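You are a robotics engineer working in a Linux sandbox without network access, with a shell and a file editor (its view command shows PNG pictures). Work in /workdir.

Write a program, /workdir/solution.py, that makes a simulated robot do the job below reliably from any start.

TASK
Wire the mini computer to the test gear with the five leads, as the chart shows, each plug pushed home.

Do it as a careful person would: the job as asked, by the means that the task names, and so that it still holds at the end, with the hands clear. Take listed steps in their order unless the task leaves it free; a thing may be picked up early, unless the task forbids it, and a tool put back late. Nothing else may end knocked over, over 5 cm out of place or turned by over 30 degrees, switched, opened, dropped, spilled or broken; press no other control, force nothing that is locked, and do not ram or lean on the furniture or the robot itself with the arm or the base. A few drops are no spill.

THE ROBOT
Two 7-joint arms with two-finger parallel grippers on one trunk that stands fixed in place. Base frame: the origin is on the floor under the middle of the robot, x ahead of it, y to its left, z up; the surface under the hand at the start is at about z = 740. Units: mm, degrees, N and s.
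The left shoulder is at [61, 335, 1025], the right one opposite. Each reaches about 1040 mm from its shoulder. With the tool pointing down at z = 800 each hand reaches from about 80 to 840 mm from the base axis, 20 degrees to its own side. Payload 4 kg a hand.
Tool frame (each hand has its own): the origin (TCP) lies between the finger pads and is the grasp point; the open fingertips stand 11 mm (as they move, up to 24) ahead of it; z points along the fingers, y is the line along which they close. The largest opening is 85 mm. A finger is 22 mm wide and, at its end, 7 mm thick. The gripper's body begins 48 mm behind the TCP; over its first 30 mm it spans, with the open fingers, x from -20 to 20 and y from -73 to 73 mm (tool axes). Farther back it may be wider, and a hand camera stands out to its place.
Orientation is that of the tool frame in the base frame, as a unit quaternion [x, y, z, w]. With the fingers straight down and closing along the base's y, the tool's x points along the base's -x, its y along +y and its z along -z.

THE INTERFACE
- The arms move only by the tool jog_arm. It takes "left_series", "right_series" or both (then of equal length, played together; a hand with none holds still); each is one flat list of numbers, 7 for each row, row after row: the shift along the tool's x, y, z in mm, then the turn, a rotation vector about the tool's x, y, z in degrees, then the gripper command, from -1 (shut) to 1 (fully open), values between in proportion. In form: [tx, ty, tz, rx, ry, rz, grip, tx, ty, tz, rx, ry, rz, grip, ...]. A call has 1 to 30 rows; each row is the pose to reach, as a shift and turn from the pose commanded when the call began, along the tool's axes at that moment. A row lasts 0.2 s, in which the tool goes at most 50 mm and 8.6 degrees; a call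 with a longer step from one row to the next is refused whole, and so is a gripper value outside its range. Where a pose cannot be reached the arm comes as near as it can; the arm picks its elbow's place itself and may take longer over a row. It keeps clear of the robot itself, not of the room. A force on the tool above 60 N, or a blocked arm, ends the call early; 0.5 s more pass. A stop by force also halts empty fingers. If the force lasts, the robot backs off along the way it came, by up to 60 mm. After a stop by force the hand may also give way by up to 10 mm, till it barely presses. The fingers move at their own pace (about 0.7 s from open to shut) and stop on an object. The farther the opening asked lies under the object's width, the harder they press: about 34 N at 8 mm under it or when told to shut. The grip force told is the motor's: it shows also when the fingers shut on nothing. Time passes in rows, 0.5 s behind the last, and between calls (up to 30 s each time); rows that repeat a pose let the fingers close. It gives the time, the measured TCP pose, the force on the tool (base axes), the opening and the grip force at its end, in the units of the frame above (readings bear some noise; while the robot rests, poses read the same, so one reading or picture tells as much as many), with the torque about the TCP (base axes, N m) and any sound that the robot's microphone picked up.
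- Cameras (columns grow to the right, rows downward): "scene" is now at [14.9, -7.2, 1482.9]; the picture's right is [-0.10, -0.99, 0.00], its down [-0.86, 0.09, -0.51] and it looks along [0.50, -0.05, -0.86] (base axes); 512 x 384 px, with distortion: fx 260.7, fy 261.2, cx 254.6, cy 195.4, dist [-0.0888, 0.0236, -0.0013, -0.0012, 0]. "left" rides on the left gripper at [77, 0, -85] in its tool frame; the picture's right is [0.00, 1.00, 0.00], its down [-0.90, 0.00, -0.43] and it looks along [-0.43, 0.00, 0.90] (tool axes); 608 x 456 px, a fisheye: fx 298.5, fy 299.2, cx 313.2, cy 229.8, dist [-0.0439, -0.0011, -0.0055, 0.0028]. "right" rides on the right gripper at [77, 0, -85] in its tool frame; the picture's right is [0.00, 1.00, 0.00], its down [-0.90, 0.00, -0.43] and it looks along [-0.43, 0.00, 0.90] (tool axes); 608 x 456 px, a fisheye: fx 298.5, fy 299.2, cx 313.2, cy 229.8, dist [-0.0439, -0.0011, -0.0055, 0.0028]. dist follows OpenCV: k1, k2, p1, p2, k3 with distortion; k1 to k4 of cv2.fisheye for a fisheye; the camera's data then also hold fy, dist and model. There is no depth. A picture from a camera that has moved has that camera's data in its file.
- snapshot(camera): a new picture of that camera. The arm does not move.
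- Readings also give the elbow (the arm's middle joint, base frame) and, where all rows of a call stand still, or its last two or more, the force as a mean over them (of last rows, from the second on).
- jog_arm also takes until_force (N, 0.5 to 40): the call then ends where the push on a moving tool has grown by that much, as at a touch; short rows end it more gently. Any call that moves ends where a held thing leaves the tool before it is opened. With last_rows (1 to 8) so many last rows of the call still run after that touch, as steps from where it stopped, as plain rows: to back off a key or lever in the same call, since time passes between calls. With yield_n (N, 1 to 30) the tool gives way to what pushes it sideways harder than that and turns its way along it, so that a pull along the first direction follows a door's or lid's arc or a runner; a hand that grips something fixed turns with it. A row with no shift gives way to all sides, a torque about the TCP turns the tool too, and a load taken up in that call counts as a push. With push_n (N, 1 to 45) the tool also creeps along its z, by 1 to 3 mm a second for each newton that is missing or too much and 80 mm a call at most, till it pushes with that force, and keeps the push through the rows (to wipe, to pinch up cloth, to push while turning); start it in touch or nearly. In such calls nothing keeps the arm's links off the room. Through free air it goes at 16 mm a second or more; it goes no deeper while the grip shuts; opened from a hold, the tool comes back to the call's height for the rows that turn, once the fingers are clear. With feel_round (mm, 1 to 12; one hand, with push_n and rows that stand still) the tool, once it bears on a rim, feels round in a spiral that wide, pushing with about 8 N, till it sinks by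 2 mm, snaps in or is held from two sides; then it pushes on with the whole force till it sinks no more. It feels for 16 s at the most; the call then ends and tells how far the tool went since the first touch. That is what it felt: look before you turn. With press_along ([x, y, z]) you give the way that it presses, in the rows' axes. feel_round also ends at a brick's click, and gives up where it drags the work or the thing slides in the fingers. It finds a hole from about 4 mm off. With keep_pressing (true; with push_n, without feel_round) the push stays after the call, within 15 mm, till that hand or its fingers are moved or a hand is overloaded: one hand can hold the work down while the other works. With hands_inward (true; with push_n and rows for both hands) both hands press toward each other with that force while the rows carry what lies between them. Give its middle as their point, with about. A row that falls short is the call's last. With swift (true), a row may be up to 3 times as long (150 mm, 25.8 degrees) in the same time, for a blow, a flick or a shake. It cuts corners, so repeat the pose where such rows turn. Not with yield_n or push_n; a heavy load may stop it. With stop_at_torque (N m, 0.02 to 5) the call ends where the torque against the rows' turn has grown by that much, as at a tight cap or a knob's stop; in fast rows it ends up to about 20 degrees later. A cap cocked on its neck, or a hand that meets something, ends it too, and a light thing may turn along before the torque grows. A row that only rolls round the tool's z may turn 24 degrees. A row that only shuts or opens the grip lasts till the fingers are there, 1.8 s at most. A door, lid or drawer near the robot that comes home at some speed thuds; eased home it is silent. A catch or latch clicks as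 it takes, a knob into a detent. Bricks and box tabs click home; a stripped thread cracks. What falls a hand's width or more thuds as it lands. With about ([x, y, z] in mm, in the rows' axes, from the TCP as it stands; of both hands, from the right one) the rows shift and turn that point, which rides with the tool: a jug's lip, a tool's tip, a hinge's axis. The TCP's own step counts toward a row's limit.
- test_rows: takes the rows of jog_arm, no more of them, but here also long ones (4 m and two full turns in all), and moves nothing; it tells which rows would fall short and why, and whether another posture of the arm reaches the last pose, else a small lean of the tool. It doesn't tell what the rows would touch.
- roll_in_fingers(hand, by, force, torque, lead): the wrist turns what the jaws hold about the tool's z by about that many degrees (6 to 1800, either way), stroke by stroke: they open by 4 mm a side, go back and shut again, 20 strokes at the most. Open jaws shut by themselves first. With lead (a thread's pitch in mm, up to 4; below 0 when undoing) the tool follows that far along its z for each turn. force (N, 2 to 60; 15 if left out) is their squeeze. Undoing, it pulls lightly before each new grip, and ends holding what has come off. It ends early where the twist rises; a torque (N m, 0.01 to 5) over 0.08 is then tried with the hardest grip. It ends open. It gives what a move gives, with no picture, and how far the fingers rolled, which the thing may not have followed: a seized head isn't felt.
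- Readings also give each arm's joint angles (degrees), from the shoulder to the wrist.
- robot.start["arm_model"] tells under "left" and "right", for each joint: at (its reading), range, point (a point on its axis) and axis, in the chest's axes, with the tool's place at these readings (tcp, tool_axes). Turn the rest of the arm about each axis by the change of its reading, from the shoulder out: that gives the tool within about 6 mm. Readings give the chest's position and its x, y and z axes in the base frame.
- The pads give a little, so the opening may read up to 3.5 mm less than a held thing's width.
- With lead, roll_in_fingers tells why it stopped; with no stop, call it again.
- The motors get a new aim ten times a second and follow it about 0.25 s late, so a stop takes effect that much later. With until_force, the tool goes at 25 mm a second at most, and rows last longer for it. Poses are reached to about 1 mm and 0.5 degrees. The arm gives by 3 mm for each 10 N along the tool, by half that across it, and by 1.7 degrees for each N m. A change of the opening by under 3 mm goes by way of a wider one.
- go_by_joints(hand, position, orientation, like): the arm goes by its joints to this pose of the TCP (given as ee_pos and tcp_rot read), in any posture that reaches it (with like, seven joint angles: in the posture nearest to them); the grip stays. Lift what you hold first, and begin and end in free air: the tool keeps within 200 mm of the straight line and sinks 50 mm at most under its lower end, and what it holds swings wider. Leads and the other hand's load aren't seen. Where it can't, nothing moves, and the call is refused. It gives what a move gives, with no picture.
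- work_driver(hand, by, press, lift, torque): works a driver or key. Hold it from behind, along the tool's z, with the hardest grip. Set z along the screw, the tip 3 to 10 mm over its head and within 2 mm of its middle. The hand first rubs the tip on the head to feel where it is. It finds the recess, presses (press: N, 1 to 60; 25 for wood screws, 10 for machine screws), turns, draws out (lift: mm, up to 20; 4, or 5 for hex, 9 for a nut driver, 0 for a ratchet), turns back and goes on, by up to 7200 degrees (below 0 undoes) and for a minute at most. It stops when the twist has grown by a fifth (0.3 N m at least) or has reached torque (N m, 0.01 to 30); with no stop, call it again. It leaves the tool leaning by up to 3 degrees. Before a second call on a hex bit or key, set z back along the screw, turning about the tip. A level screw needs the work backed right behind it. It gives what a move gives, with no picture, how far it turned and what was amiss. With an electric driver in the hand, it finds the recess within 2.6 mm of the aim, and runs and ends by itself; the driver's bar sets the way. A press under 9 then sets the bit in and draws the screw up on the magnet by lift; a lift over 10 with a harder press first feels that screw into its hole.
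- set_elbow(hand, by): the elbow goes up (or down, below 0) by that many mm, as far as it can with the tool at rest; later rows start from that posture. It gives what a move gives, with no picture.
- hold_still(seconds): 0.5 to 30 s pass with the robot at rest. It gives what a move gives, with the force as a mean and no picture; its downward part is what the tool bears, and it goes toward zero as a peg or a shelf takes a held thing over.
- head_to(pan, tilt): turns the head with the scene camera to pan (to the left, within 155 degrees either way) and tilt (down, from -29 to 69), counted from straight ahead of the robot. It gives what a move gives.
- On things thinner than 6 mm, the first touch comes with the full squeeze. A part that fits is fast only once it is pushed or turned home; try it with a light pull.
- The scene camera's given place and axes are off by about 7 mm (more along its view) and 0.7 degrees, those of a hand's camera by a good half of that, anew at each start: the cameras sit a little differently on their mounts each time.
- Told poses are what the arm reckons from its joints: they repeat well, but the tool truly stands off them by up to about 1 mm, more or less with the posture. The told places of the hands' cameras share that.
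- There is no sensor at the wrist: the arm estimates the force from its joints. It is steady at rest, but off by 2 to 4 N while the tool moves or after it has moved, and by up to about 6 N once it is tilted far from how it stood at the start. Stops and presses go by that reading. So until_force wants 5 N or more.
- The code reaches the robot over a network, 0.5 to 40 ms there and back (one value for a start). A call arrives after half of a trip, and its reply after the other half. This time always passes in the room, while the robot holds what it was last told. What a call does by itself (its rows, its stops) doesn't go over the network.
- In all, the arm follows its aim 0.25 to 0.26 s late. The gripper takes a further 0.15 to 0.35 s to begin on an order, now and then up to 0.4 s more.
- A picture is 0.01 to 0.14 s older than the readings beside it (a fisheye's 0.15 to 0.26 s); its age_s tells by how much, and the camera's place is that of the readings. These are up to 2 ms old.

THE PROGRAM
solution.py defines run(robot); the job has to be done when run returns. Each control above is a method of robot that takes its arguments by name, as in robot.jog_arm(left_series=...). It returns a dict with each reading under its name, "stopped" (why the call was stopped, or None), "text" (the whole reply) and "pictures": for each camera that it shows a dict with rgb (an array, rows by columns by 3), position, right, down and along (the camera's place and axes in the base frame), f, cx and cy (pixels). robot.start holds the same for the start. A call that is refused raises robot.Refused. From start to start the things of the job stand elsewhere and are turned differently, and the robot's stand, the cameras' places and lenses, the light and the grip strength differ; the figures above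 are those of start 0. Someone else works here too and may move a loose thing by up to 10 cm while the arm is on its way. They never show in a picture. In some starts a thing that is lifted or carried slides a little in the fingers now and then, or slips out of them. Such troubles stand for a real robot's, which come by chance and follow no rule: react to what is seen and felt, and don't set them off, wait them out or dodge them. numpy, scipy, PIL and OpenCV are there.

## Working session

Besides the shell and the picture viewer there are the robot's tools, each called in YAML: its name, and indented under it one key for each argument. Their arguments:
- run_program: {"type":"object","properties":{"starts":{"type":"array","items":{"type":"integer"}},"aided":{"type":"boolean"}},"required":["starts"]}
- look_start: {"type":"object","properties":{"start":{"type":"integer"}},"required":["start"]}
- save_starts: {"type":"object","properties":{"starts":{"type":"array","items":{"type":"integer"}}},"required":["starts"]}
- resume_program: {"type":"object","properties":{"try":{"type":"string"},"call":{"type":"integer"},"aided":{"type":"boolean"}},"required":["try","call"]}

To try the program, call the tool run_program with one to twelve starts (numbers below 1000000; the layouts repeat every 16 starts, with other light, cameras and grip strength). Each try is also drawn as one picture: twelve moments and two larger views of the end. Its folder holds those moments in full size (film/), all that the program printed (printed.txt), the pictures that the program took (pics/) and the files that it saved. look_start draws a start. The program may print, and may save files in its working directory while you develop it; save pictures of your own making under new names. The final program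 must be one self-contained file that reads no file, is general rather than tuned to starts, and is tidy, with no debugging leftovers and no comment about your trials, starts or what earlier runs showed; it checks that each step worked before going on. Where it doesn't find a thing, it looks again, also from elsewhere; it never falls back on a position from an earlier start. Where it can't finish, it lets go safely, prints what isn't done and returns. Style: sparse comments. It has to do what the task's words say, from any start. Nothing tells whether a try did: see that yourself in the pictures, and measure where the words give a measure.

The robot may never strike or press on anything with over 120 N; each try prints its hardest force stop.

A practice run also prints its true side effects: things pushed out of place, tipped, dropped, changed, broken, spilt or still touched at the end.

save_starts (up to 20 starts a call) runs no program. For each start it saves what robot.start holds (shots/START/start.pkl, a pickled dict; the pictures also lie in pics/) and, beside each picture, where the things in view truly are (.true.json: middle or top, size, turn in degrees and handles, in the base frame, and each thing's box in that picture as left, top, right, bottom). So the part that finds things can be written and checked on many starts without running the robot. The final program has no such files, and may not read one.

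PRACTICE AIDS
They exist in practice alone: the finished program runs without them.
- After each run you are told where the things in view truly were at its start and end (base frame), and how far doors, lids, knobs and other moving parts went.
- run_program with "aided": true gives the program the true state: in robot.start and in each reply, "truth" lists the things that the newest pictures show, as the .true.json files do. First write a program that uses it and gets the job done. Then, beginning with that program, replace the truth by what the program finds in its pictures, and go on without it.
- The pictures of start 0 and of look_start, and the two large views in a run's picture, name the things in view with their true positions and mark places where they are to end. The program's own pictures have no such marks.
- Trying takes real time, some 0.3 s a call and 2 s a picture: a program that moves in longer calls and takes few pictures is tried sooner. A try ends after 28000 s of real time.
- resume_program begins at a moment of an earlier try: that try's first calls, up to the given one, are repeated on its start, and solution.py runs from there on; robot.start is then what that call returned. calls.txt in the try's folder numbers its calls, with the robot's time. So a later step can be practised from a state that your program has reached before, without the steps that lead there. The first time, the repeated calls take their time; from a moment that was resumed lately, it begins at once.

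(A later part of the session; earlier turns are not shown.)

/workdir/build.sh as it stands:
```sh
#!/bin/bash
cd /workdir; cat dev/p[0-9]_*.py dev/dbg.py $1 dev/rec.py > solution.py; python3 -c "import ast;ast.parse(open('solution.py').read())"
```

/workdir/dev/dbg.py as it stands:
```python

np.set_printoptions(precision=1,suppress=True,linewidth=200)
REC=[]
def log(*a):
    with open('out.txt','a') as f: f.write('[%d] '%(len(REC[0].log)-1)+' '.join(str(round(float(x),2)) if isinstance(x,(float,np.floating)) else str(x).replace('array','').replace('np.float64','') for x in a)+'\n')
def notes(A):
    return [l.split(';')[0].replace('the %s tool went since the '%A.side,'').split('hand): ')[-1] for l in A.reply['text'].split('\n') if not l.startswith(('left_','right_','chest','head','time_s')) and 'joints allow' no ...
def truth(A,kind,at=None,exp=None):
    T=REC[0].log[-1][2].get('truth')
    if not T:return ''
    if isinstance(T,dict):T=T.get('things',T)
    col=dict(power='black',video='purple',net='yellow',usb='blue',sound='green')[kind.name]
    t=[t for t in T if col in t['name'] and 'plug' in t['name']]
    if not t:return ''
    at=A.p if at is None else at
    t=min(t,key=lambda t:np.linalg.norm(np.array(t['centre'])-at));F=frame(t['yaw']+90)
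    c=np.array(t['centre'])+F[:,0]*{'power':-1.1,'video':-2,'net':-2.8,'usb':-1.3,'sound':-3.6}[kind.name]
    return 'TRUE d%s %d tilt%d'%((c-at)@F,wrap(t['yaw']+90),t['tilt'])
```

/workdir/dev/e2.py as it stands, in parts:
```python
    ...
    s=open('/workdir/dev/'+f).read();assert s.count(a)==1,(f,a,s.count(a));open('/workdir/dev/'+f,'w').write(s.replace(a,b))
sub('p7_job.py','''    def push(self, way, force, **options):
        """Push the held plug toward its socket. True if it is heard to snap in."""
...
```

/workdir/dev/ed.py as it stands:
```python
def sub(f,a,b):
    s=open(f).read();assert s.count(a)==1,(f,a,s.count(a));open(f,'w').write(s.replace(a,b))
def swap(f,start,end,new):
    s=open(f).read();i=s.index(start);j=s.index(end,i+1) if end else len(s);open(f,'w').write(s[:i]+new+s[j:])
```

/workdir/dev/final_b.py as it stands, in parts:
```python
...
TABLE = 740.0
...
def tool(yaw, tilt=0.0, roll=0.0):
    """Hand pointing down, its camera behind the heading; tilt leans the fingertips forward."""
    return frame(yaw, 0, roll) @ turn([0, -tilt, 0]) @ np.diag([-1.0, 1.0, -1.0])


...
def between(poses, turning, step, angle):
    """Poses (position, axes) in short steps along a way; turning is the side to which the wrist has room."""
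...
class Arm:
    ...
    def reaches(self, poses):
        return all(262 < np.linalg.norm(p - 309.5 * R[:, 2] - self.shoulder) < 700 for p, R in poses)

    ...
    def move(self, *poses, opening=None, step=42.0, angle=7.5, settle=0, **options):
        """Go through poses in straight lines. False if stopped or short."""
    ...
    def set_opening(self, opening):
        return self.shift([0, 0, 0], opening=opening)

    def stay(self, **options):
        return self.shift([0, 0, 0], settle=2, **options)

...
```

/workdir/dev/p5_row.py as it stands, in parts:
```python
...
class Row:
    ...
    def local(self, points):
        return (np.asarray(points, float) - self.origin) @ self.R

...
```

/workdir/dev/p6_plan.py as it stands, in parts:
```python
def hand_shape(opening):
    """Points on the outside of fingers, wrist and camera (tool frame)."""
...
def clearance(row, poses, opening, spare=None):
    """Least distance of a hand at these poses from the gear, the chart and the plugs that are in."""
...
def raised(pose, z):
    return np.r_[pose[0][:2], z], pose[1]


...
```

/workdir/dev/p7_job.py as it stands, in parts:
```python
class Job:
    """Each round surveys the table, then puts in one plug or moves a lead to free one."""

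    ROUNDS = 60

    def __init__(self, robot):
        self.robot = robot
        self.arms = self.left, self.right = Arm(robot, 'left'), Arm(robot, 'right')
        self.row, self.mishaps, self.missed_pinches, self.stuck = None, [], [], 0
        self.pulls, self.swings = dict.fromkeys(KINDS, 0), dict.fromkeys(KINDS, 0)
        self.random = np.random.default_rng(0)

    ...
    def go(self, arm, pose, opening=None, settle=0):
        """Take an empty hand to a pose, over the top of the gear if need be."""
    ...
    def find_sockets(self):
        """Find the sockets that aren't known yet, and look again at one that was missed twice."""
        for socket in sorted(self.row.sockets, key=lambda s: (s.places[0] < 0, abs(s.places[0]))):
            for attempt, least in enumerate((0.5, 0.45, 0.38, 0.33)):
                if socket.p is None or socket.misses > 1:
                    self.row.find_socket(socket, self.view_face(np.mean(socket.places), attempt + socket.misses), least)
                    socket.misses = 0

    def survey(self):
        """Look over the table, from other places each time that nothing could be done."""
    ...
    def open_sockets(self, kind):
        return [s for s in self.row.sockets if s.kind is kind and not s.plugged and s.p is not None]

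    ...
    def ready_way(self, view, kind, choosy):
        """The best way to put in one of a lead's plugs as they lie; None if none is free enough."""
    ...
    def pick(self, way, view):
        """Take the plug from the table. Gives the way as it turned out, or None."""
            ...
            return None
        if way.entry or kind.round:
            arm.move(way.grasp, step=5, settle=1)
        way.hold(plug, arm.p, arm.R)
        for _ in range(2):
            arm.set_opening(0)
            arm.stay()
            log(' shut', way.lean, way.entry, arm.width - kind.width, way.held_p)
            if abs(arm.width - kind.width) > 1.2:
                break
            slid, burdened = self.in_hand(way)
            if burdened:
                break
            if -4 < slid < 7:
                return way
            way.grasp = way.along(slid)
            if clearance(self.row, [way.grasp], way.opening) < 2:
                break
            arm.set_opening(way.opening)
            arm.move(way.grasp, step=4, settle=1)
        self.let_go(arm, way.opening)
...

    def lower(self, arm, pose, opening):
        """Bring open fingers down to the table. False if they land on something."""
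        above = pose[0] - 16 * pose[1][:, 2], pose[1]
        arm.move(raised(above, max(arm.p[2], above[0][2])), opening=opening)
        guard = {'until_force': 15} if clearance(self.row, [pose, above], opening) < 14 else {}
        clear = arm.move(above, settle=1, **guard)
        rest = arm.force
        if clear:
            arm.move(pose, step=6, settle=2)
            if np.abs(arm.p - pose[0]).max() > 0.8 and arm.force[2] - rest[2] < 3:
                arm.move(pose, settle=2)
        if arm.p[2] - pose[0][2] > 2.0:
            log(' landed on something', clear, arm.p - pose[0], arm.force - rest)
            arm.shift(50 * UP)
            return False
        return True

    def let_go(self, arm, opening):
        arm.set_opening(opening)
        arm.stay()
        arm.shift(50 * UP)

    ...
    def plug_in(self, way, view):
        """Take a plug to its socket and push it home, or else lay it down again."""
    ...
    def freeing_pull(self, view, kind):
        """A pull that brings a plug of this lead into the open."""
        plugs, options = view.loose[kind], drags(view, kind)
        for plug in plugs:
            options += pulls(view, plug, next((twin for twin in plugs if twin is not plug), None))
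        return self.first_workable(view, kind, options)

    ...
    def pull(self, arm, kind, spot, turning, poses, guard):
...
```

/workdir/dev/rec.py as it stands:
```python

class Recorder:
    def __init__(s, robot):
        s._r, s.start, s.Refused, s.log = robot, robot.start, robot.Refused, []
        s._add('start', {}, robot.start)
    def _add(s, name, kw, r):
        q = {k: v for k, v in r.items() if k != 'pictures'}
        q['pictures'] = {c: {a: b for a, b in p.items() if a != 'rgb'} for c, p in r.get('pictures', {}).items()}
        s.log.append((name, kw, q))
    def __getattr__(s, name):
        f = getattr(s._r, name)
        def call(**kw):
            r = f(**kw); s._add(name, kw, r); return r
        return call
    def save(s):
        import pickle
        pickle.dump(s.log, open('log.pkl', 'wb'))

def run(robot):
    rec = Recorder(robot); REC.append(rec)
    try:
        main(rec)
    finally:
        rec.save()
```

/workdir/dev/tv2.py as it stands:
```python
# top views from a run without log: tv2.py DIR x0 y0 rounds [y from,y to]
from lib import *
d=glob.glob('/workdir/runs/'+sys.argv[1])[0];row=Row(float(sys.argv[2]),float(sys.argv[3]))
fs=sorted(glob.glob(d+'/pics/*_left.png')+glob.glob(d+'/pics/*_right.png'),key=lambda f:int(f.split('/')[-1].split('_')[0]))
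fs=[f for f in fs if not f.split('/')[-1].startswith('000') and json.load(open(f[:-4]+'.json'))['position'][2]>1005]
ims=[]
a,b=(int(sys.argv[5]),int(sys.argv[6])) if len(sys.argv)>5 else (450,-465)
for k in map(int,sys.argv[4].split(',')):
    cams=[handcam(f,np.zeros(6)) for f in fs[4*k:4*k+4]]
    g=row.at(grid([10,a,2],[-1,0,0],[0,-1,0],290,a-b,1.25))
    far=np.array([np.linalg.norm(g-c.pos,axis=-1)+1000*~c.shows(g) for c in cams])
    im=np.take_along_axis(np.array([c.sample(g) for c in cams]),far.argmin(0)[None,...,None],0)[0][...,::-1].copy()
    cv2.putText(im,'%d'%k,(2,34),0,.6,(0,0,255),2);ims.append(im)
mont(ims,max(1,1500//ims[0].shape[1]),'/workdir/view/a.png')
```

View /workdir/view/b.png

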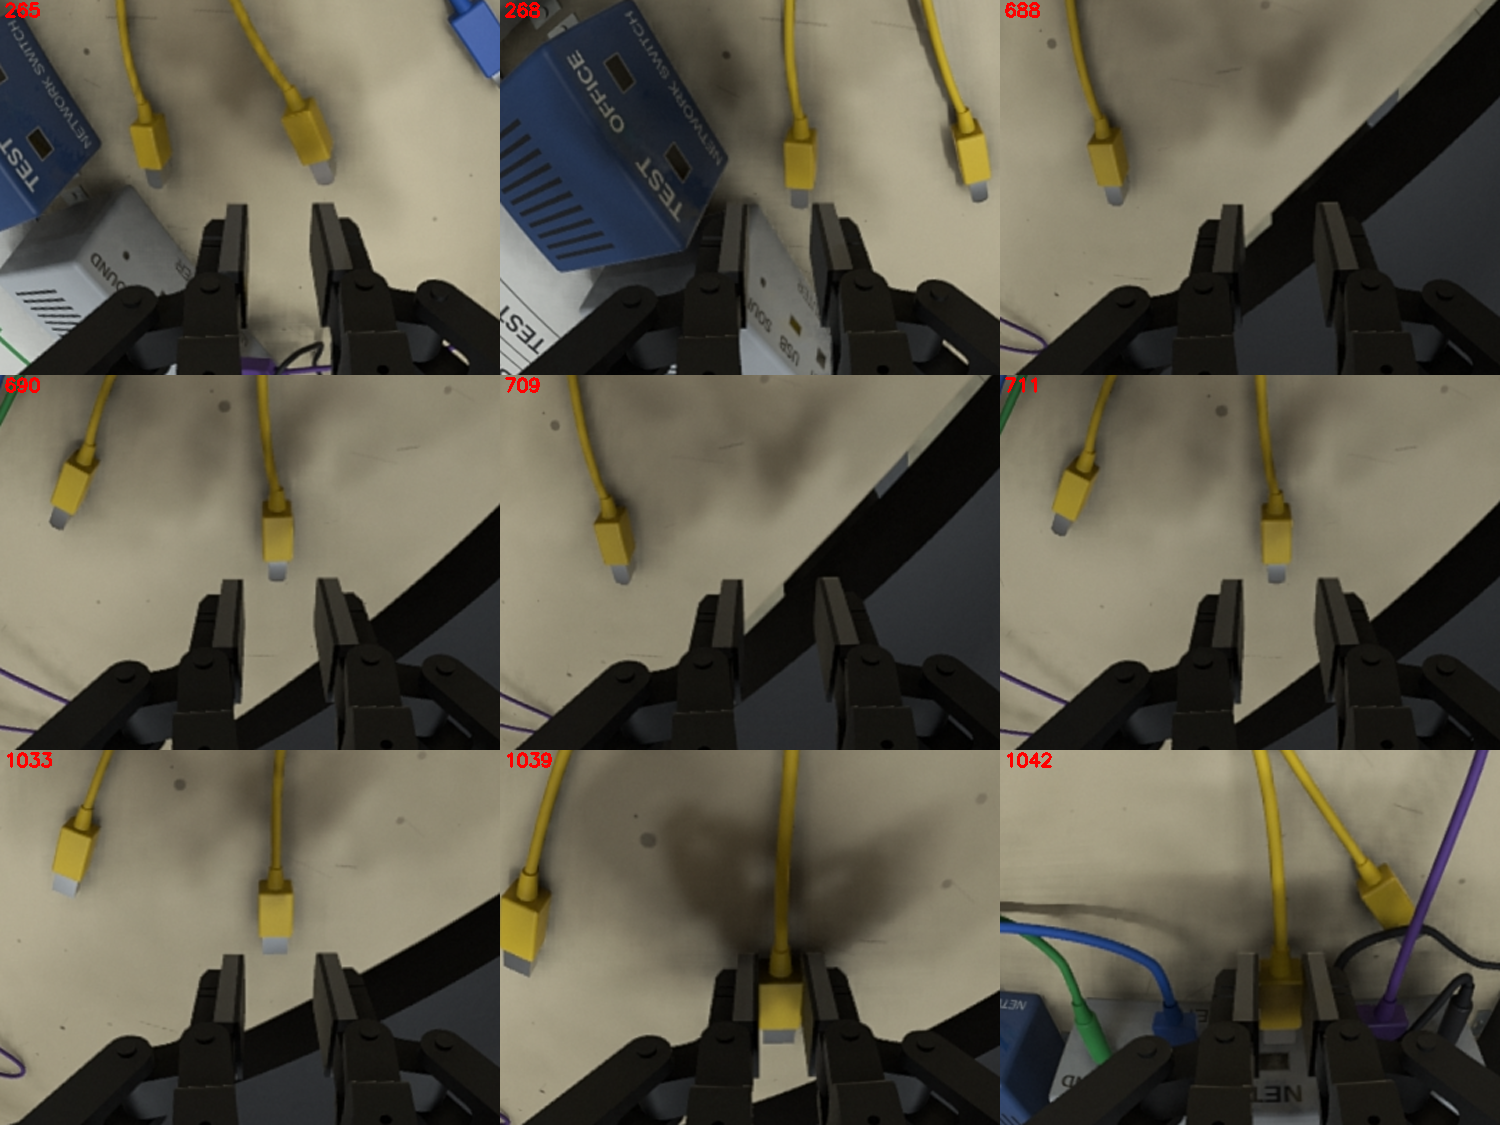

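```bash
cd /workdir/dev && python3 - <<'E'
from ed import sub,swap
sub('p7_job.py',"""            if abs(arm.width - kind.width) > 1.2:
                break
""","""            if abs(arm.width - kind.width) > 1.2:
                if abs(arm.width - kind.height) < 1.0:
                    self.tip_over(way)
                break
""")
sub('p7_job.py',"""    def lower(self, arm, pose, opening):
""","""    def tip_over(self, way):
        \"\"\"Roll a plug that lay on its narrow side so far that it settles flat, and let it go.\"\"\"
        arm, start = way.arm, raised(way.grasp, way.grasp[0][2] + 45)
        for roll in self.random.permutation([-62, 62]):
            R = tool(way.plug.yaw, way.lean[0], roll)
            p = way.plug.p - R @ way.held_p
            end = raised((p, R), TABLE + 4 - (hand_shape(way.opening) @ R[2]).min())
            steps = between([start, raised(end, end[0][2] + 15), end], arm.turning, 20, 7)
            log(' tip?', roll, arm.reaches(steps), clearance(self.row, steps, way.opening), self.row.local(p - 320 * R[:, 2])[0], end[0][2] + (R @ way.held_p)[2] - TABLE)
            if arm.reaches(steps) and clearance(self.row, steps, way.opening) > 8 and self.row.local(p - 320 * R[:, 2])[0] < -50:
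                ok = arm.move(start, *steps, settle=1)
                log(' tipped', ok, arm.q, arm.width, notes(arm))
                arm.set_opening(way.opening)
                arm.stay()
                arm.move(raised((arm.p, arm.R), arm.p[2] + 40), raised(start, start[0][2] + 30))
                return

    def lower(self, arm, pose, opening):
""")
sub('p7_job.py',"ROUNDS = 60","ROUNDS = 90")
E
cat > x_side.py <<'E'

def _work(self):
    self.find_sockets()
    for k in range(7):
        view = self.survey()
        way = self.ready_way(view, NET, choosy=False)
        if not way:
            plan = self.freeing_pull(view, NET)
            if plan: self.pull(*plan)
            continue
        log('PICK', k)
        way = self.pick(way, view)
        if way:
            log('FLAT: tip it', k)
            self.tip_over(way)
            self.let_go(way.arm, way.opening)
    self.survey()
Job.work = _work
E
cd /workdir; ./build.sh dev/x_side.py
```

```text
(no output)
```

run_program:
  starts: [3,9,12,14]
  aided: true

```text
start 3: the program ran to its end; ended at 324 s after 216 calls; force stops 0; side effects: none; picture: runs/022_start3/film.png
truly, at the start (base frame, mm): black power lead middle [451.0, 282.0, 742.0]; black power plug middle [403.0, 394.0, 745.0], turned 27.0 degrees; black power plug middle [442.0, 413.0, 745.0], turned 27.0 degrees; purple video lead middle [309.0, 133.0, 742.0]; purple video plug middle [250.0, 247.0, 745.0], turned 18.0 degrees; purple video plug middle [292.0, 260.0, 745.0], turned 18.0 degrees; yellow network lead middle [448.0, -82.0, 742.0]; yellow network plug middle [396.0, 29.0, 746.0], turned 29.0 degrees; yellow network plug middle [434.0, 51.0, 746.0], turned 29.0 degrees; blue data lead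 middle [270.0, -203.0, 742.0]; blue data plug middle [272.0, -74.0, 744.0], turned -11.0 degrees; blue data plug middle [315.0, -83.0, 744.0], turned -11.0 degrees; green sound lead middle [324.0, -272.0, 742.0]; green sound plug middle [370.0, -149.0, 745.0], turned -30.0 degrees; green sound plug middle [408.0, -171.0, 745.0], turned -30.0 degrees; wiring chart middle [692.0, -74.0, 873.0], turned -89.0 degrees
truly, at the end (base frame, mm): black power lead middle [451.0, 282.0, 742.0]; black power plug middle [403.0, 394.0, 745.0], turned 27.0 degrees; black power plug middle [442.0, 413.0, 745.0], turned 27.0 degrees; purple video lead middle [309.0, 133.0, 742.0]; purple video plug middle [250.0, 247.0, 745.0], turned 18.0 degrees; purple video plug middle [292.0, 260.0, 745.0], turned 18.0 degrees; yellow network lead middle [345.0, -181.0, 747.0]; yellow network plug middle [365.0, -56.0, 746.0], turned -15.0 degrees; yellow network plug middle [459.0, -94.0, 747.0], turned -28.0 degrees; blue data lead middle [270.0, -203.0, 742.0]; blue data plug middle [272.0, -74.0, 744.0], turned -11.0 degrees; blue data plug middle [315.0, -83.0, 744.0], turned -11.0 degrees; green sound lead middle [324.0, -272.0, 742.0]; green sound plug middle [370.0, -149.0, 745.0], turned -30.0 degrees; green sound plug middle [407.0, -171.0, 745.0], turned -29.0 degrees; brown mailer left inner wall middle [445.0, -588.0, 741.0], turned to 0.0 degrees (shut 90.0, open 0.0)
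truly, parts that move: brown mailer left inner wall turns from 90 (shut) to 0 (open) degrees: 0 at the start, 0 to 0 on the way, 0 at the end
Not done, no plug in: computer POWER, computer VIDEO, computer NET, computer USB, computer SOUND, bench supply MINI, test screen VIDEO, network switch TEST, backup drive USB, test speaker INPUT

start 9: the program ran to its end; ended at 267 s after 196 calls; force stops 0; side effects: none; picture: runs/022_start9/film.png
truly, at the start (base frame, mm): black power lead middle [381.0, 260.0, 742.0]; black power plug middle [322.0, 374.0, 745.0], turned 18.0 degrees; black power plug middle [363.0, 387.0, 745.0], turned 18.0 degrees; purple video lead middle [278.0, 97.0, 742.0]; purple video plug middle [251.0, 223.0, 745.0], turned 2.0 degrees; purple video plug middle [295.0, 224.0, 745.0], turned 2.0 degrees; yellow network lead middle [382.0, -30.0, 742.0]; yellow network plug middle [422.0, 94.0, 746.0], turned -28.0 degrees; yellow network plug middle [461.0, 73.0, 746.0], turned -28.0 degrees; blue data lead middle [226.0, -176.0, 742.0]; blue data plug middle [259.0, -52.0, 744.0], turned -25.0 degrees; blue data plug middle [299.0, -71.0, 744.0], turned -25.0 degrees; green sound lead middle [310.0, -304.0, 742.0]; green sound plug middle [328.0, -174.0, 745.0], turned -18.0 degrees; green sound plug middle [370.0, -188.0, 745.0], turned -18.0 degrees; wiring chart middle [690.0, -54.0, 873.0], turned -91.0 degrees
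truly, at the end (base frame, mm): black power lead middle [381.0, 260.0, 742.0]; black power plug middle [322.0, 374.0, 745.0], turned 18.0 degrees; black power plug middle [363.0, 387.0, 745.0], turned 18.0 degrees; purple video lead middle [278.0, 97.0, 742.0]; purple video plug middle [251.0, 223.0, 745.0], turned 2.0 degrees; purple video plug middle [295.0, 224.0, 745.0], turned 2.0 degrees; yellow network lead middle [382.0, -30.0, 742.0]; yellow network plug middle [422.0, 93.0, 746.0], turned -28.0 degrees; yellow network plug middle [461.0, 73.0, 746.0], turned -28.0 degrees; blue data lead middle [226.0, -176.0, 742.0]; blue data plug middle [259.0, -52.0, 744.0], turned -25.0 degrees; blue data plug middle [299.0, -71.0, 744.0], turned -25.0 degrees; green sound lead middle [310.0, -304.0, 742.0]; green sound plug middle [328.0, -174.0, 745.0], turned -18.0 degrees; green sound plug middle [370.0, -188.0, 745.0], turned -18.0 degrees; brown mailer left inner wall middle [445.0, -588.0, 741.0], turned to 0.0 degrees (shut 90.0, open 0.0)
truly, parts that move: brown mailer left inner wall turns from 90 (shut) to 0 (open) degrees: 0 at the start, 0 to 0 on the way, 0 at the end
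Not done, no plug in: computer POWER, computer VIDEO, computer NET, computer USB, computer SOUND, bench supply MINI, test screen VIDEO, network switch TEST, backup drive USB, test speaker INPUT

start 12: the program ran to its end; ended at 267 s after 175 calls; force stops 0; side effects: none; picture: runs/022_start12/film.png
truly, at the start (base frame, mm): black power lead middle [438.0, 248.0, 742.0]; black power plug middle [381.0, 355.0, 745.0], turned 30.0 degrees; black power plug middle [419.0, 377.0, 745.0], turned 30.0 degrees; purple video lead middle [336.0, 149.0, 742.0]; purple video plug middle [322.0, 276.0, 745.0], turned -3.0 degrees; purple video plug middle [366.0, 273.0, 745.0], turned -3.0 degrees; yellow network lead middle [404.0, -61.0, 742.0]; yellow network plug middle [409.0, 69.0, 746.0], turned -12.0 degrees; yellow network plug middle [452.0, 60.0, 746.0], turned -12.0 degrees; blue data lead middle [294.0, -177.0, 742.0]; blue data plug middle [258.0, -54.0, 744.0], turned 7.0 degrees; blue data plug middle [301.0, -49.0, 744.0], turned 7.0 degrees; green sound lead middle [348.0, -336.0, 742.0]; green sound plug middle [335.0, -206.0, 745.0], turned -4.0 degrees; green sound plug middle [379.0, -209.0, 745.0], turned -4.0 degrees; wiring chart middle [690.0, -55.0, 873.0], turned -90.0 degrees
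truly, at the end (base frame, mm): black power lead middle [438.0, 248.0, 742.0]; black power plug middle [381.0, 355.0, 745.0], turned 30.0 degrees; black power plug middle [419.0, 377.0, 745.0], turned 30.0 degrees; purple video lead middle [336.0, 149.0, 742.0]; purple video plug middle [322.0, 276.0, 745.0], turned -3.0 degrees; purple video plug middle [366.0, 273.0, 745.0], turned -3.0 degrees; yellow network lead middle [402.0, -58.0, 742.0]; yellow network plug middle [426.0, 69.0, 746.0], turned -19.0 degrees; yellow network plug middle [453.0, 60.0, 746.0], turned -14.0 degrees; blue data lead middle [294.0, -177.0, 742.0]; blue data plug middle [258.0, -54.0, 744.0], turned 7.0 degrees; blue data plug middle [301.0, -49.0, 744.0], turned 7.0 degrees; green sound lead middle [348.0, -336.0, 742.0]; green sound plug middle [335.0, -206.0, 745.0], turned -4.0 degrees; green sound plug middle [379.0, -209.0, 745.0], turned -4.0 degrees; brown mailer left inner wall middle [445.0, -588.0, 741.0], turned to 0.0 degrees (shut 90.0, open 0.0)
truly, parts that move: brown mailer left inner wall turns from 90 (shut) to 0 (open) degrees: 0 at the start, 0 to 0 on the way, 0 at the end
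Not done, no plug in: computer POWER, computer VIDEO, computer NET, computer USB, computer SOUND, bench supply MINI, test screen VIDEO, network switch TEST, backup drive USB, test speaker INPUT

start 14: the program ran to its end; ended at 338 s after 217 calls; force stops 0; side effects: none; picture: runs/022_start14/film.png
truly, at the start (base frame, mm): black power lead middle [452.0, 283.0, 742.0]; black power plug middle [439.0, 411.0, 745.0], turned -25.0 degrees; black power plug middle [479.0, 392.0, 745.0], turned -25.0 degrees; purple video lead middle [385.0, 177.0, 742.0]; purple video plug middle [359.0, 302.0, 745.0], turned 2.0 degrees; purple video plug middle [403.0, 304.0, 745.0], turned 2.0 degrees; yellow network lead middle [535.0, 55.0, 742.0]; yellow network plug middle [482.0, 174.0, 746.0], turned 14.0 degrees; yellow network plug middle [524.0, 185.0, 746.0], turned 14.0 degrees; blue data lead middle [370.0, -144.0, 742.0]; blue data plug middle [368.0, -16.0, 744.0], turned -9.0 degrees; blue data plug middle [411.0, -22.0, 744.0], turned -9.0 degrees; green sound lead middle [516.0, -182.0, 742.0]; green sound plug middle [509.0, -52.0, 745.0], turned -7.0 degrees; green sound plug middle [553.0, -57.0, 745.0], turned -7.0 degrees
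truly, at the end (base frame, mm): black power lead middle [452.0, 283.0, 742.0]; black power plug middle [439.0, 411.0, 746.0], turned -25.0 degrees; black power plug middle [479.0, 392.0, 746.0], turned -25.0 degrees; purple video lead middle [385.0, 177.0, 742.0]; purple video plug middle [359.0, 302.0, 745.0], turned 2.0 degrees; purple video plug middle [403.0, 304.0, 745.0], turned 2.0 degrees; yellow network lead middle [543.0, 66.0, 742.0]; yellow network plug middle [519.0, 192.0, 746.0], turned 2.0 degrees; yellow network plug middle [544.0, 194.0, 746.0], turned 7.0 degrees; blue data lead middle [370.0, -144.0, 742.0]; blue data plug middle [368.0, -16.0, 744.0], turned -9.0 degrees; blue data plug middle [411.0, -22.0, 744.0], turned -9.0 degrees; green sound lead middle [515.0, -183.0, 742.0]; green sound plug middle [509.0, -52.0, 745.0], turned -7.0 degrees; green sound plug middle [554.0, -59.0, 745.0], turned -9.0 degrees; brown mailer left inner wall middle [545.0, -488.0, 741.0], turned to 0.0 degrees (shut 90.0, open 0.0)
truly, parts that move: brown mailer left front ear turns from 90 (shut) to 0 (open) degrees: -0 at the start, -0 to -0 on the way, -0 at the end; brown mailer left inner wall turns from 90 (shut) to 0 (open) degrees: 0 at the start, 0 to 0 on the way, 0 at the end
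Not done, no plug in: computer POWER, computer VIDEO, computer NET, computer USB, computer SOUND, bench supply MINI, test screen VIDEO, network switch TEST, backup drive USB, test speaker INPUT
```

```bash
cd /workdir && for s in 3 9 12 14; do echo == $s; grep -E 'tip\?|tipped|shut' runs/022_start$s/out.txt | tr -s ' ' | cut -c1-170 | head -24; done
```

```text
== 3
[46] shut (4, -13) 0 1.0 [-5.6 0. 24.5]
[47] tip? -62 True 18.54 -299.11 30.56
[48] tipped True [ 20.8 83.5 -51.1 138.6 -20.3 -106.5 -50.3] 16.0 []
[72] shut (10, 0) 0 -0.2 [-5.5 0. 22.1]
[73] tip? -62 True 35.0 -310.07 33.34
[74] tipped True [ 83. 64.1 10.5 91. 47.3 69.8 -56.2] 14.8 []
[99] shut (4, 0) 0 -0.2 [-5.1 0. 21. ]
[100] tip? -62 True 35.0 -330.19 32.17
[101] tipped True [ 93.7 63.5 24.5 102.5 47.3 52. -57.1] 14.8 []
[128] shut (10, -7) -8 0.7 [-5.1 0. 23.5]
[129] tip? 62 False 0.0 243.42 32.36
[129] tip? -62 True 33.75 -322.92 32.36
[130] tipped True [ 80.2 61.4 5.3 102.8 63.8 64.5 -66.4] 15.7 []
[174] shut (10, -7) 0 0.7 [-5.6 0. 23.2]
[175] tip? 62 True 0.0 228.92 32.84
[175] tip? -62 True 27.55 -353.72 32.84
[176] tipped True [ 47.7 70.7 -31.3 139. -65.3 -100.3 -105. ] 15.7 []
[200] shut (10, -13) 0 1.0 [-5.7 0. 25.4]
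[201] tip? 62 True 0.0 206.09 31.84
[201] tip? -62 True 14.54 -331.67 31.84
[202] tipped True [ 55.4 63.4 -22.3 127.1 -80.3 -83.6 -100.8] 16.0 []
== 9
[45] shut (10, 0) 0 0.1 [-4.7 -0. 22.1]
[46] tip? -62 False 35.0 -352.71 33.25
[46] tip? 62 False 0.0 172.69 33.25
[70] shut (10, 0) 0 -0.2 [-5.1 -0. 22.4]
[71] tip? -62 False 35.0 -352.47 33.16
[71] tip? 62 False 0.0 171.52 33.16
[92] shut (10, 0) 0 -0.2 [-5.4 -0. 22.2]
[93] tip? -62 False 35.0 -352.82 33.28
[93] tip? 62 False 0.0 171.25 33.28
[116] shut (10, 0) 0 -0.2 [-5.7 0. 21.9]
[117] tip? 62 False 0.0 171.27 33.44
[117] tip? -62 False 35.0 -353.01 33.44
[137] shut (10, 0) 0 -0.2 [-5.7 0. 21.8]
[138] tip? 62 False 0.0 171.17 33.47
[138] tip? -62 False 35.0 -352.04 33.47
[162] shut (10, 0) 0 -0.2 [-6. -0. 21.4]
[163] tip? -62 False 35.0 -350.99 33.68
[163] tip? 62 False 0.0 170.15 33.68
[184] shut (10, 0) 0 -0.2 [-5.2 0. 21.5]
[185] tip? -62 False 35.0 -351.54 33.58
[185] tip? 62 False 0.0 171.03 33.58
== 12
[45] shut (10, 0) 0 -0.2 [-5.8 -0. 21.8]
[46] tip? -62 True 35.0 -374.89 33.5
[47] tipped True [ 91.5 62.6 16.9 137.2 114.1 52.8 -110.8] 14.8 []
[73] shut (10, 0) 0 0.1 [-5. 0. 21.5]
[74] tip? -62 True 35.0 -365.47 33.54
[75] tipped True [ 73.7 62.7 -1.8 140. 118.4 73.1 -106.6] 15.1 []
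== 14
[46] shut (10, -7) 0 0.5 [-5.7 0. 23.4]
[47] tip? -62 True 29.79 -333.13 32.75
[48] tipped True [ 61. 59.6 9.2 125.7 104.5 55.8 -91.9] 15.5 []
[72] shut (4, -7) 0 0.5 [-6.1 0. 21.9]
[73] tip? -62 True 27.04 -338.52 31.52
[74] tipped True [ 99.5 93.8 71.7 132.6 32.3 -24.2 -39.3] 15.5 []
[98] shut (10, -13) 0 1.1 [-5. 0. 25.4]
[99] tip? -62 True 21.11 -335.5 31.74
[100] tipped True [ 95.8 89. 66.7 133.3 13.4 -23.9 -15. ] 16.1 []
[126] shut (10, 0) 0 -0.1 [-5.5 0. 21.4]
[127] tip? 62 False 0.0 204.28 33.65
[127] tip? -62 True 35.0 -366.93 33.65
[128] tipped True [ 62.2 59.2 1.4 124.9 94. 61.6 -89.4] 14.9 []
[151] shut (10, 0) 0 0.2 [-5.2 0. 21.7]
[152] tip? 62 False 0.0 212.53 33.46
[152] tip? -62 True 35.0 -368.56 33.46
[153] tipped True [ 49.3 61.1 -12.7 128.6 103.3 75.4 -91.6] 15.2 []
[176] shut (10, 0) 0 0.2 [-6. -0. 22.1]
[177] tip? -62 True 35.0 -362.85 33.38
[178] tipped True [ 42.1 62.4 -19.7 129.2 106.9 81.7 -89.2] 15.2 []
[201] shut (10, 0) 0 -0.1 [-5.8 0. 21.8]
[202] tip? -62 True 35.0 -357.85 33.51
[203] tipped True [ 32.4 65.9 -28.7 131.3 113.5 91.4 -86.4] 14.9 []
```

```bash
cd /workdir && python3 - <<'E'
import glob
d='runs/021_start306'
fs=sorted(glob.glob(d+'/pics/*.png'),key=lambda f:int(f.split('/')[-1].split('_')[0]))
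fs=[int(f.split('/')[-1].split('_')[0]) for f in fs if not f.split('/')[-1].startswith('000')]
calls=[int(l.split()[0]) for l in open(d+'/calls.txt') if l.strip().endswith('snapshot')]
m=dict(zip(fs,calls));print(len(fs),len(calls),[(n,m.get(n)) for n in (36,62,94,125,151,172,198,227,257,283)])
E
cd dev; python3 tv2.py 021_start306 482 30 0,1,2,3,4,5,6,7 100 -400
```

```text
340 340 [(36, 30), (62, 50), (94, 77), (125, 104), (151, 126), (172, 145), (198, 169), (227, 195), (257, 223), (283, 248)]
```

View /workdir/view/a.png

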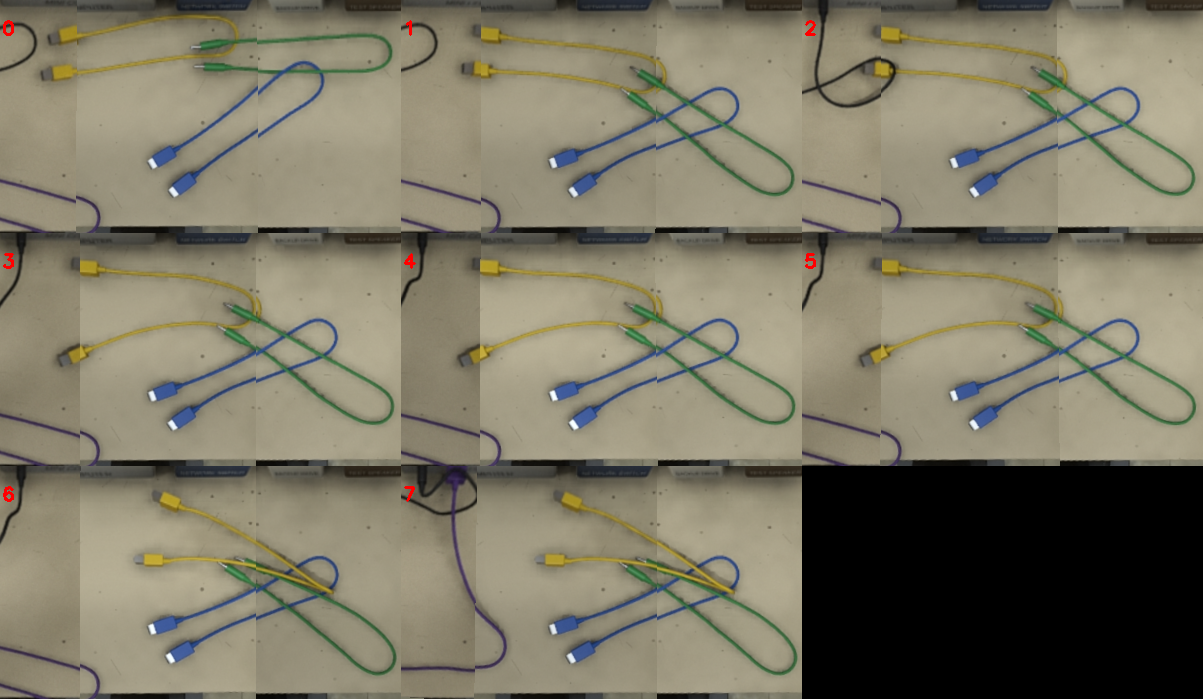

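```bash
cd /workdir && cat > dev/x_side.py <<'E'

def _work(self):
    self.find_sockets()
    for s in self.row.sockets: s.plugged = s.kind is POWER
    for k in range(4):
        view = self.survey()
        log('PLUGS', [(p.p.round(), p.room.entries[:1]) for p in view.loose[NET]])
        way = self.ready_way(view, NET, choosy=False)
        if not way:
            continue
        log('PICK', k)
        way = self.pick(way, view)
        if way:
            log('FLAT', k)
            self.let_go(way.arm, way.opening)
            break
    self.survey()
Job.work = _work
E
./build.sh dev/x_side.py
```

```text
(no output)
```

resume_program:
  try: "021_start306"
  call: 168
  aided: true

```text
start 306: the program crashed; ended at 286 s after 0 calls; force stops 0; side effects: none; picture: runs/023_start306/film.png
truly, at the start (base frame, mm): black power lead middle [414.0, 176.0, 742.0]; black power plug middle [349.0, 287.0, 745.0], turned 21.0 degrees; black power plug middle [390.0, 302.0, 745.0], turned 20.0 degrees; purple video lead middle [237.0, 100.0, 742.0]; purple video plug middle [250.0, 228.0, 745.0], turned -16.0 degrees; purple video plug middle [293.0, 216.0, 745.0], turned -16.0 degrees; yellow network lead middle [443.0, -75.0, 742.0]; yellow network plug middle [400.0, 55.0, 746.0], turned 9.0 degrees; yellow network plug middle [446.0, 48.0, 746.0], turned 14.0 degrees; blue data lead middle [352.0, -193.0, 743.0]; blue data plug middle [261.0, -103.0, 744.0], turned 37.0 degrees; blue data plug middle [296.0, -77.0, 744.0], turned 31.0 degrees; green sound lead middle [428.0, -266.0, 744.0]; green sound plug middle [410.0, -139.0, 745.0], turned -2.0 degrees; green sound plug middle [438.0, -135.0, 746.0], turned 6.0 degrees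; wiring chart middle [686.0, -59.0, 873.0], turned -90.0 degrees
truly, at the end (base frame, mm): black power lead middle [386.0, 211.0, 781.0]; black power plug middle [469.0, 343.0, 778.0], turned 90.0 degrees; black power plug middle [469.0, 106.0, 778.0], turned -90.0 degrees; purple video lead middle [237.0, 100.0, 742.0]; purple video plug middle [250.0, 228.0, 745.0], turned -16.0 degrees; purple video plug middle [292.0, 216.0, 745.0], turned -17.0 degrees; yellow network lead middle [377.0, -195.0, 751.0]; yellow network plug middle [376.0, -64.0, 747.0], turned 102.0 degrees; yellow network plug middle [450.0, -85.0, 747.0], turned -106.0 degrees; blue data lead middle [328.0, -205.0, 743.0]; blue data plug middle [260.0, -101.0, 744.0], turned 29.0 degrees; blue data plug middle [294.0, -79.0, 745.0], turned 18.0 degrees; green sound lead middle [296.0, -286.0, 744.0]; green sound plug middle [361.0, -167.0, 745.0], turned -33.0 degrees; green sound plug middle [369.0, -191.0, 746.0], turned -26.0 degrees; brown mailer left inner wall middle [445.0, -588.0, 741.0], turned to 0.0 degrees (shut 90.0, open 0.0)
truly, parts that move: brown mailer left inner wall turns from 90 (shut) to 0 (open) degrees: 0 at the start, 0 to 0 on the way, 0 at the end; brown mailer left front ear turns from 90 (shut) to 0 (open) degrees: -0 at the start, -0 to -0 on the way, -0 at the end
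Traceback (most recent call last):
  File "solution.py", line 1671, in run
    main(rec)
    ~~~~^^^^^
  File "solution.py", line 1605, in main
    job = Job(robot)
  File "solution.py", line 1089, in __init__
    self.arms = self.left, self.right = Arm(robot, 'left'), Arm(robot, 'right')
                                        ~~~^^^^^^^^^^^^^^^
  File "solution.py", line 141, in __init__
    told = self.R.T @ (robot.start['pictures'][side]['position'] - self.p)
                       ~~~~~~~~~~~~~~~~~~~~~~~^^^^^^
KeyError: 'left'
```

```bash
cd /workdir && cat >> dev/x_side.py <<'E'
_main = main
def main(robot):
    pics = {side: robot.snapshot(camera=side)['pictures'][side] for side in ('left', 'right')}
    robot.start = dict(robot.start, pictures=pics)
    _main(robot)
E
./build.sh dev/x_side.py
```

```text
(no output)
```

resume_program:
  try: "021_start306"
  call: 168
  aided: true

```text
start 306: the program ran to its end; ended at 397 s after 82 calls; force stops 0; side effects: none; picture: runs/024_start306/film.png
truly, at the start (base frame, mm): black power lead middle [414.0, 176.0, 742.0]; black power plug middle [349.0, 287.0, 745.0], turned 21.0 degrees; black power plug middle [390.0, 302.0, 745.0], turned 20.0 degrees; purple video lead middle [237.0, 100.0, 742.0]; purple video plug middle [250.0, 228.0, 745.0], turned -16.0 degrees; purple video plug middle [293.0, 216.0, 745.0], turned -16.0 degrees; yellow network lead middle [443.0, -75.0, 742.0]; yellow network plug middle [400.0, 55.0, 746.0], turned 9.0 degrees; yellow network plug middle [446.0, 48.0, 746.0], turned 14.0 degrees; blue data lead middle [352.0, -193.0, 743.0]; blue data plug middle [261.0, -103.0, 744.0], turned 37.0 degrees; blue data plug middle [296.0, -77.0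, 744.0], turned 31.0 degrees; green sound lead middle [428.0, -266.0, 744.0]; green sound plug middle [410.0, -139.0, 745.0], turned -2.0 degrees; green sound plug middle [438.0, -135.0, 746.0], turned 6.0 degrees; wiring chart middle [686.0, -59.0, 873.0], turned -90.0 degrees
truly, at the end (base frame, mm): black power lead middle [386.0, 211.0, 781.0]; black power plug middle [469.0, 343.0, 778.0], turned 90.0 degrees; black power plug middle [469.0, 106.0, 778.0], turned -90.0 degrees; purple video lead middle [237.0, 100.0, 742.0]; purple video plug middle [250.0, 228.0, 745.0], turned -16.0 degrees; purple video plug middle [292.0, 216.0, 745.0], turned -17.0 degrees; yellow network lead middle [376.0, -193.0, 751.0]; yellow network plug middle [361.0, -62.0, 746.0], turned 179.0 degrees; yellow network plug middle [457.0, -85.0, 746.0], turned 151.0 degrees; blue data lead middle [328.0, -205.0, 743.0]; blue data plug middle [260.0, -101.0, 744.0], turned 29.0 degrees; blue data plug middle [294.0, -79.0, 745.0], turned 18.0 degrees; green sound lead middle [297.0, -287.0, 744.0]; green sound plug middle [361.0, -167.0, 745.0], turned -33.0 degrees; green sound plug middle [369.0, -190.0, 746.0], turned -25.0 degrees; brown mailer left inner wall middle [445.0, -588.0, 741.0], turned to 0.0 degrees (shut 90.0, open 0.0)
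truly, parts that move: brown mailer left inner wall turns from 90 (shut) to 0 (open) degrees: 0 at the start, 0 to 0 on the way, 0 at the end
Not done, no plug in: computer VIDEO, computer NET, computer USB, computer SOUND, test screen VIDEO, network switch TEST, backup drive USB, test speaker INPUT
```

```bash
cd /workdir && grep -E 'tip\?|tipped|shut|PICK|FLAT|PLUGS|close|landed' runs/024_start306/out.txt | tr -s ' ' | cut -c1-190 | head -30
```

```text
[36] PLUGS [(([448., -87., 747.]), [(4.5, 0)]), (([375., -65., 746.]), [(4.5, 0)])]
[36] PICK 0
[41] close [448.9 -87.8 746.5] 60.54 -0.0 0.64 [(4.5, 0), (3.0, 0)] 100 TRUE d[-2.5 3. 0.5] -16 tilt90
[46] shut (10, -13) 0 -1.3 [-5.1 0. 24.8]
[46] tip? -62 True 13.26 -324.77 32.04
[47] tipped True [ 47. 67.3 -34. 122.6 -81.2 -93.9 -95.9] 13.2 []
[61] PLUGS [(([454., -87., 746.]), [(4.5, 0)]), (([359., -66., 747.]), [(4.5, 0)])]
[61] PICK 1
[65] close [359.2 -65.6 746.3] 89.14 0.02 0.7 [(4.5, 0), (3.0, 0)] 30 TRUE d[-6.4 0.8 -0.3] -90 tilt90
[70] shut (10, 0) 0 0.1 [-5.7 0. 21.9]
[71] FLAT 1
```

```bash
cd /workdir/dev && python3 - <<'E'
from ed import sub,swap
sub('p7_job.py',"""            if abs(arm.width - kind.width) > 1.2:
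                if abs(arm.width - kind.height) < 1.0:
                    self.tip_over(way)
                break
""","""            if not kind.round and abs(arm.width - 0.08 * abs(way.lean[1]) - kind.height) < 0.9:
                self.tip_over(way)
                break
            if abs(arm.width - kind.width) > 1.2:
                break
""")
E
cat > x_side.py <<'E'

def _work(self):
    self.find_sockets()
    for s in self.row.sockets: s.plugged = s.kind is POWER
    for k in range(5):
        view = self.survey()
        way = self.ready_way(view, NET, choosy=False)
        if way:
            self.plug_in(way, view)
        if not self.open_sockets(NET): break
Job.work = _work
_main = main
def main(robot):
    pics = {side: robot.snapshot(camera=side)['pictures'][side] for side in ('left', 'right')}
    robot.start = dict(robot.start, pictures=pics)
    _main(robot)
E
cd /workdir; ./build.sh dev/x_side.py; tail -n 3 runs/024_start306/calls.txt
```

```text
248 395.2 s snapshot
249 397.2 s jog_arm
250 397.3 s snapshot
```

resume_program:
  try: "024_start306"
  call: 249
  aided: true

```text
start 306: the program ran to its end; ended at 508 s after 84 calls; force stops 0; side effects: none; picture: runs/025_start306/film.png
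truly, at the start (base frame, mm): black power lead middle [414.0, 176.0, 742.0]; black power plug middle [349.0, 287.0, 745.0], turned 21.0 degrees; black power plug middle [390.0, 302.0, 745.0], turned 20.0 degrees; purple video lead middle [237.0, 100.0, 742.0]; purple video plug middle [250.0, 228.0, 745.0], turned -16.0 degrees; purple video plug middle [293.0, 216.0, 745.0], turned -16.0 degrees; yellow network lead middle [443.0, -75.0, 742.0]; yellow network plug middle [400.0, 55.0, 746.0], turned 9.0 degrees; yellow network plug middle [446.0, 48.0, 746.0], turned 14.0 degrees; blue data lead middle [352.0, -193.0, 743.0]; blue data plug middle [261.0, -103.0, 744.0], turned 37.0 degrees; blue data plug middle [296.0, -77.0, 744.0], turned 31.0 degrees; green sound lead middle [428.0, -266.0, 744.0]; green sound plug middle [410.0, -139.0, 745.0], turned -2.0 degrees; green sound plug middle [438.0, -135.0, 746.0], turned 6.0 degrees; wiring chart middle [686.0, -59.0, 873.0], turned -90.0 degrees
truly, at the end (base frame, mm): black power lead middle [386.0, 211.0, 781.0]; black power plug middle [469.0, 343.0, 778.0], turned 90.0 degrees; black power plug middle [469.0, 106.0, 778.0], turned -90.0 degrees; purple video lead middle [234.0, 101.0, 742.0]; purple video plug middle [250.0, 228.0, 745.0], turned -16.0 degrees; purple video plug middle [292.0, 216.0, 745.0], turned -17.0 degrees; yellow network lead middle [356.0, -42.0, 764.0]; yellow network plug middle [473.0, 30.0, 778.0], turned 90.0 degrees; yellow network plug middle [473.0, -119.0, 778.0], turned 90.0 degrees; blue data lead middle [328.0, -205.0, 743.0]; blue data plug middle [260.0, -101.0, 744.0], turned 29.0 degrees; blue data plug middle [294.0, -80.0, 744.0], turned 18.0 degrees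; green sound lead middle [296.0, -285.0, 745.0]; green sound plug middle [361.0, -167.0, 745.0], turned -33.0 degrees; green sound plug middle [369.0, -188.0, 746.0], turned -24.0 degrees; wiring chart middle [686.0, -59.0, 873.0], turned -90.0 degrees
truly, parts that move: brown mailer left inner wall turns from 90 (shut) to 0 (open) degrees: 0 at the start, 0 to 0 on the way, 0 at the end
Not done, no plug in: computer VIDEO, computer USB, computer SOUND, test screen VIDEO, backup drive USB, test speaker INPUT
```

```bash
cd /workdir && grep -E 'tip\?|tipped|shut|PLUG|push|gap|back|FAILED|landed' runs/025_start306/out.txt | tr -s ' ' | cut -c1-170 | head -40
```

```text
[24] socket backup drive USB 0.99 [ 0. -2.4 -0.4] 21.2
[34] PLUG computer NET right [361. -65. 747.] 90
[43] shut (10, 0) 0 -0.1 [-5.4 0. 21.5]
[48] push 14 0 [11. -2.4 0.5] [ 0.5 -0.9 -0.1] ['first touch: [12.8, -2.3, 0.1]', 'heard: snap', 'it sank and bears again, or is held from two sides']
[49] gap computer NET -0.14 0.72
[50] push 18 0 [11.5 -2.3 1.1] [-18. -3. 5.] []
[51] gap computer NET -0.75 1.31
[62] PLUG network switch TEST right [455. -67. 746.] -17
[72] shut (10, 0) 0 0.1 [-5.4 -0. 21.9]
[77] push 14 0 [12.9 0.6 0.2] [-0.7 -0.9 -0.7] ['first touch: [6.3, -0.1, 0.2]', 'heard: snap', 'it sank and bears again, or is held from two sides']
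[78] gap network switch TEST -0.57 -0.68
[79] push 18 0 [13.4 0.5 0.7] [-18. -1.1 5.9] []
[80] gap network switch TEST -0.58 -0.68
```

```bash
cd /workdir && grep -n "def gap" -A 18 dev/p7_job.py && grep -n "def plug_in" -A 44 dev/p7_job.py && cat dev/x_side.py
```

```text
296:    def gap(self, way):
297-        """How far the held plug is seen to stand out of its socket."""
298-        slid, _ = self.in_hand(way)
299-        short = seated_plug(self.row, way.socket).p - way.held(way.arm.p, way.arm.R).p
300-        log(' gap', way.socket.name, short @ self.row.R[:, 0] - slid, slid)
301-        return short @ self.row.R[:, 0] - slid
302-
303-    def wedged(self, way):
304-        """Whether a plug that has snapped in won't go right home, as when a cable is caught under its shoulder."""
305-        if self.gap(way) < -9:
306-            return False
307-        self.push(way, 18)
308-        way.socket.doubts += self.gap(way) > 99
309-        return False
310-
311-    def press_in(self, way):
312-        """Feel for the socket and push the plug till it snaps in."""
313-        arm, kind = way.arm, way.plug.kind
314-        for rise in (0, 3.5, -3.5):
328:    def plug_in(self, way, view):
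329-        """Take a plug to its socket and push it home, or else lay it down again."""
330-        kind, lay = way.plug.kind, way.plug.p
331-        log('PLUG', way.socket.name, way.arm.side, way.plug.p.round(), round(way.plug.yaw))
332-        guard = self.guard(view, way.plug.strand, 8 + 4 * self.troubles(way.plug))
333-        way = self.pick(way, view)
334-        if way is None:
335-            self.mishaps.append((kind, lay))
336-            return
337-        arm, start = way.arm, way.grasp
338-        back = way.plug.room.way_out(way.entry)
339-        for pose in (way.along(-back), way.along(-0.7 * back)):
340-            if back and clearance(self.row, [pose], kind.width) > 3 and way.carry(pose):
341-                log(' back', back, np.linalg.norm(pose[0] - start[0]))
342-                start = pose
343-                arm.move(start, step=10)
344-                break
345-        path = way.carry(start) or way.carry(way.grasp) or []
346-        carried = path and arm.move(*path, way.facing(18), step=24, angle=6, settle=1, **guard)
347-        log(' carried', carried, guard, arm.force, notes(arm))
348-        if carried and arm.holds(kind):
349-            slid, _ = self.in_hand(way)
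350-            if abs(slid) > 4:
351-                way.held_p = way.held_p + slid * way.held_R[:, 0]
352-            if way.fits_socket(0.8) and self.press_in(way) and not self.wedged(way):
353-                way.socket.plugged = True
354-                self.let_go(arm, kind.width + 8)
355-                return
356-            way.socket.misses += 1
357-        log(' FAILED')
358-        self.mishaps.append((kind, lay))
359-        if path and arm.holds(kind):
360-            steps = between([start, *path], arm.turning, 24, 6)
361-            reached = np.argmin([np.linalg.norm(p - arm.p) + np.linalg.norm(turn_between(R, arm.R)) for p, R in steps])
362-            arm.move(*steps[:reached][::-1], raised(start, start[0][2] + 20))
363-            arm.move(raised(start, start[0][2] + 2), step=5, until_force=8)
364-        self.let_go(arm, way.opening)
365-
366-    def guard(self, view, points, force):
367-        """Options that end a move at a slight tug, where these points are close to a finished lead."""
368-        close = any(view.done(kind) and view.touches(kind, points, 15) for kind in KINDS)
369-        return {'until_force': min(force, 20)} if close else {}
370-
371-    def check_by_touch(self, socket):
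372-        """Grip the plug that should be in a socket and push it home again. True if it had come loose."""

def _work(self):
    self.find_sockets()
    for s in self.row.sockets: s.plugged = s.kind is POWER
    for k in range(5):
        view = self.survey()
        way = self.ready_way(view, NET, choosy=False)
        if way:
            self.plug_in(way, view)
        if not self.open_sockets(NET): break
Job.work = _work
_main = main
def main(robot):
    pics = {side: robot.snapshot(camera=side)['pictures'][side] for side in ('left', 'right')}
    robot.start = dict(robot.start, pictures=pics)
    _main(robot)
```

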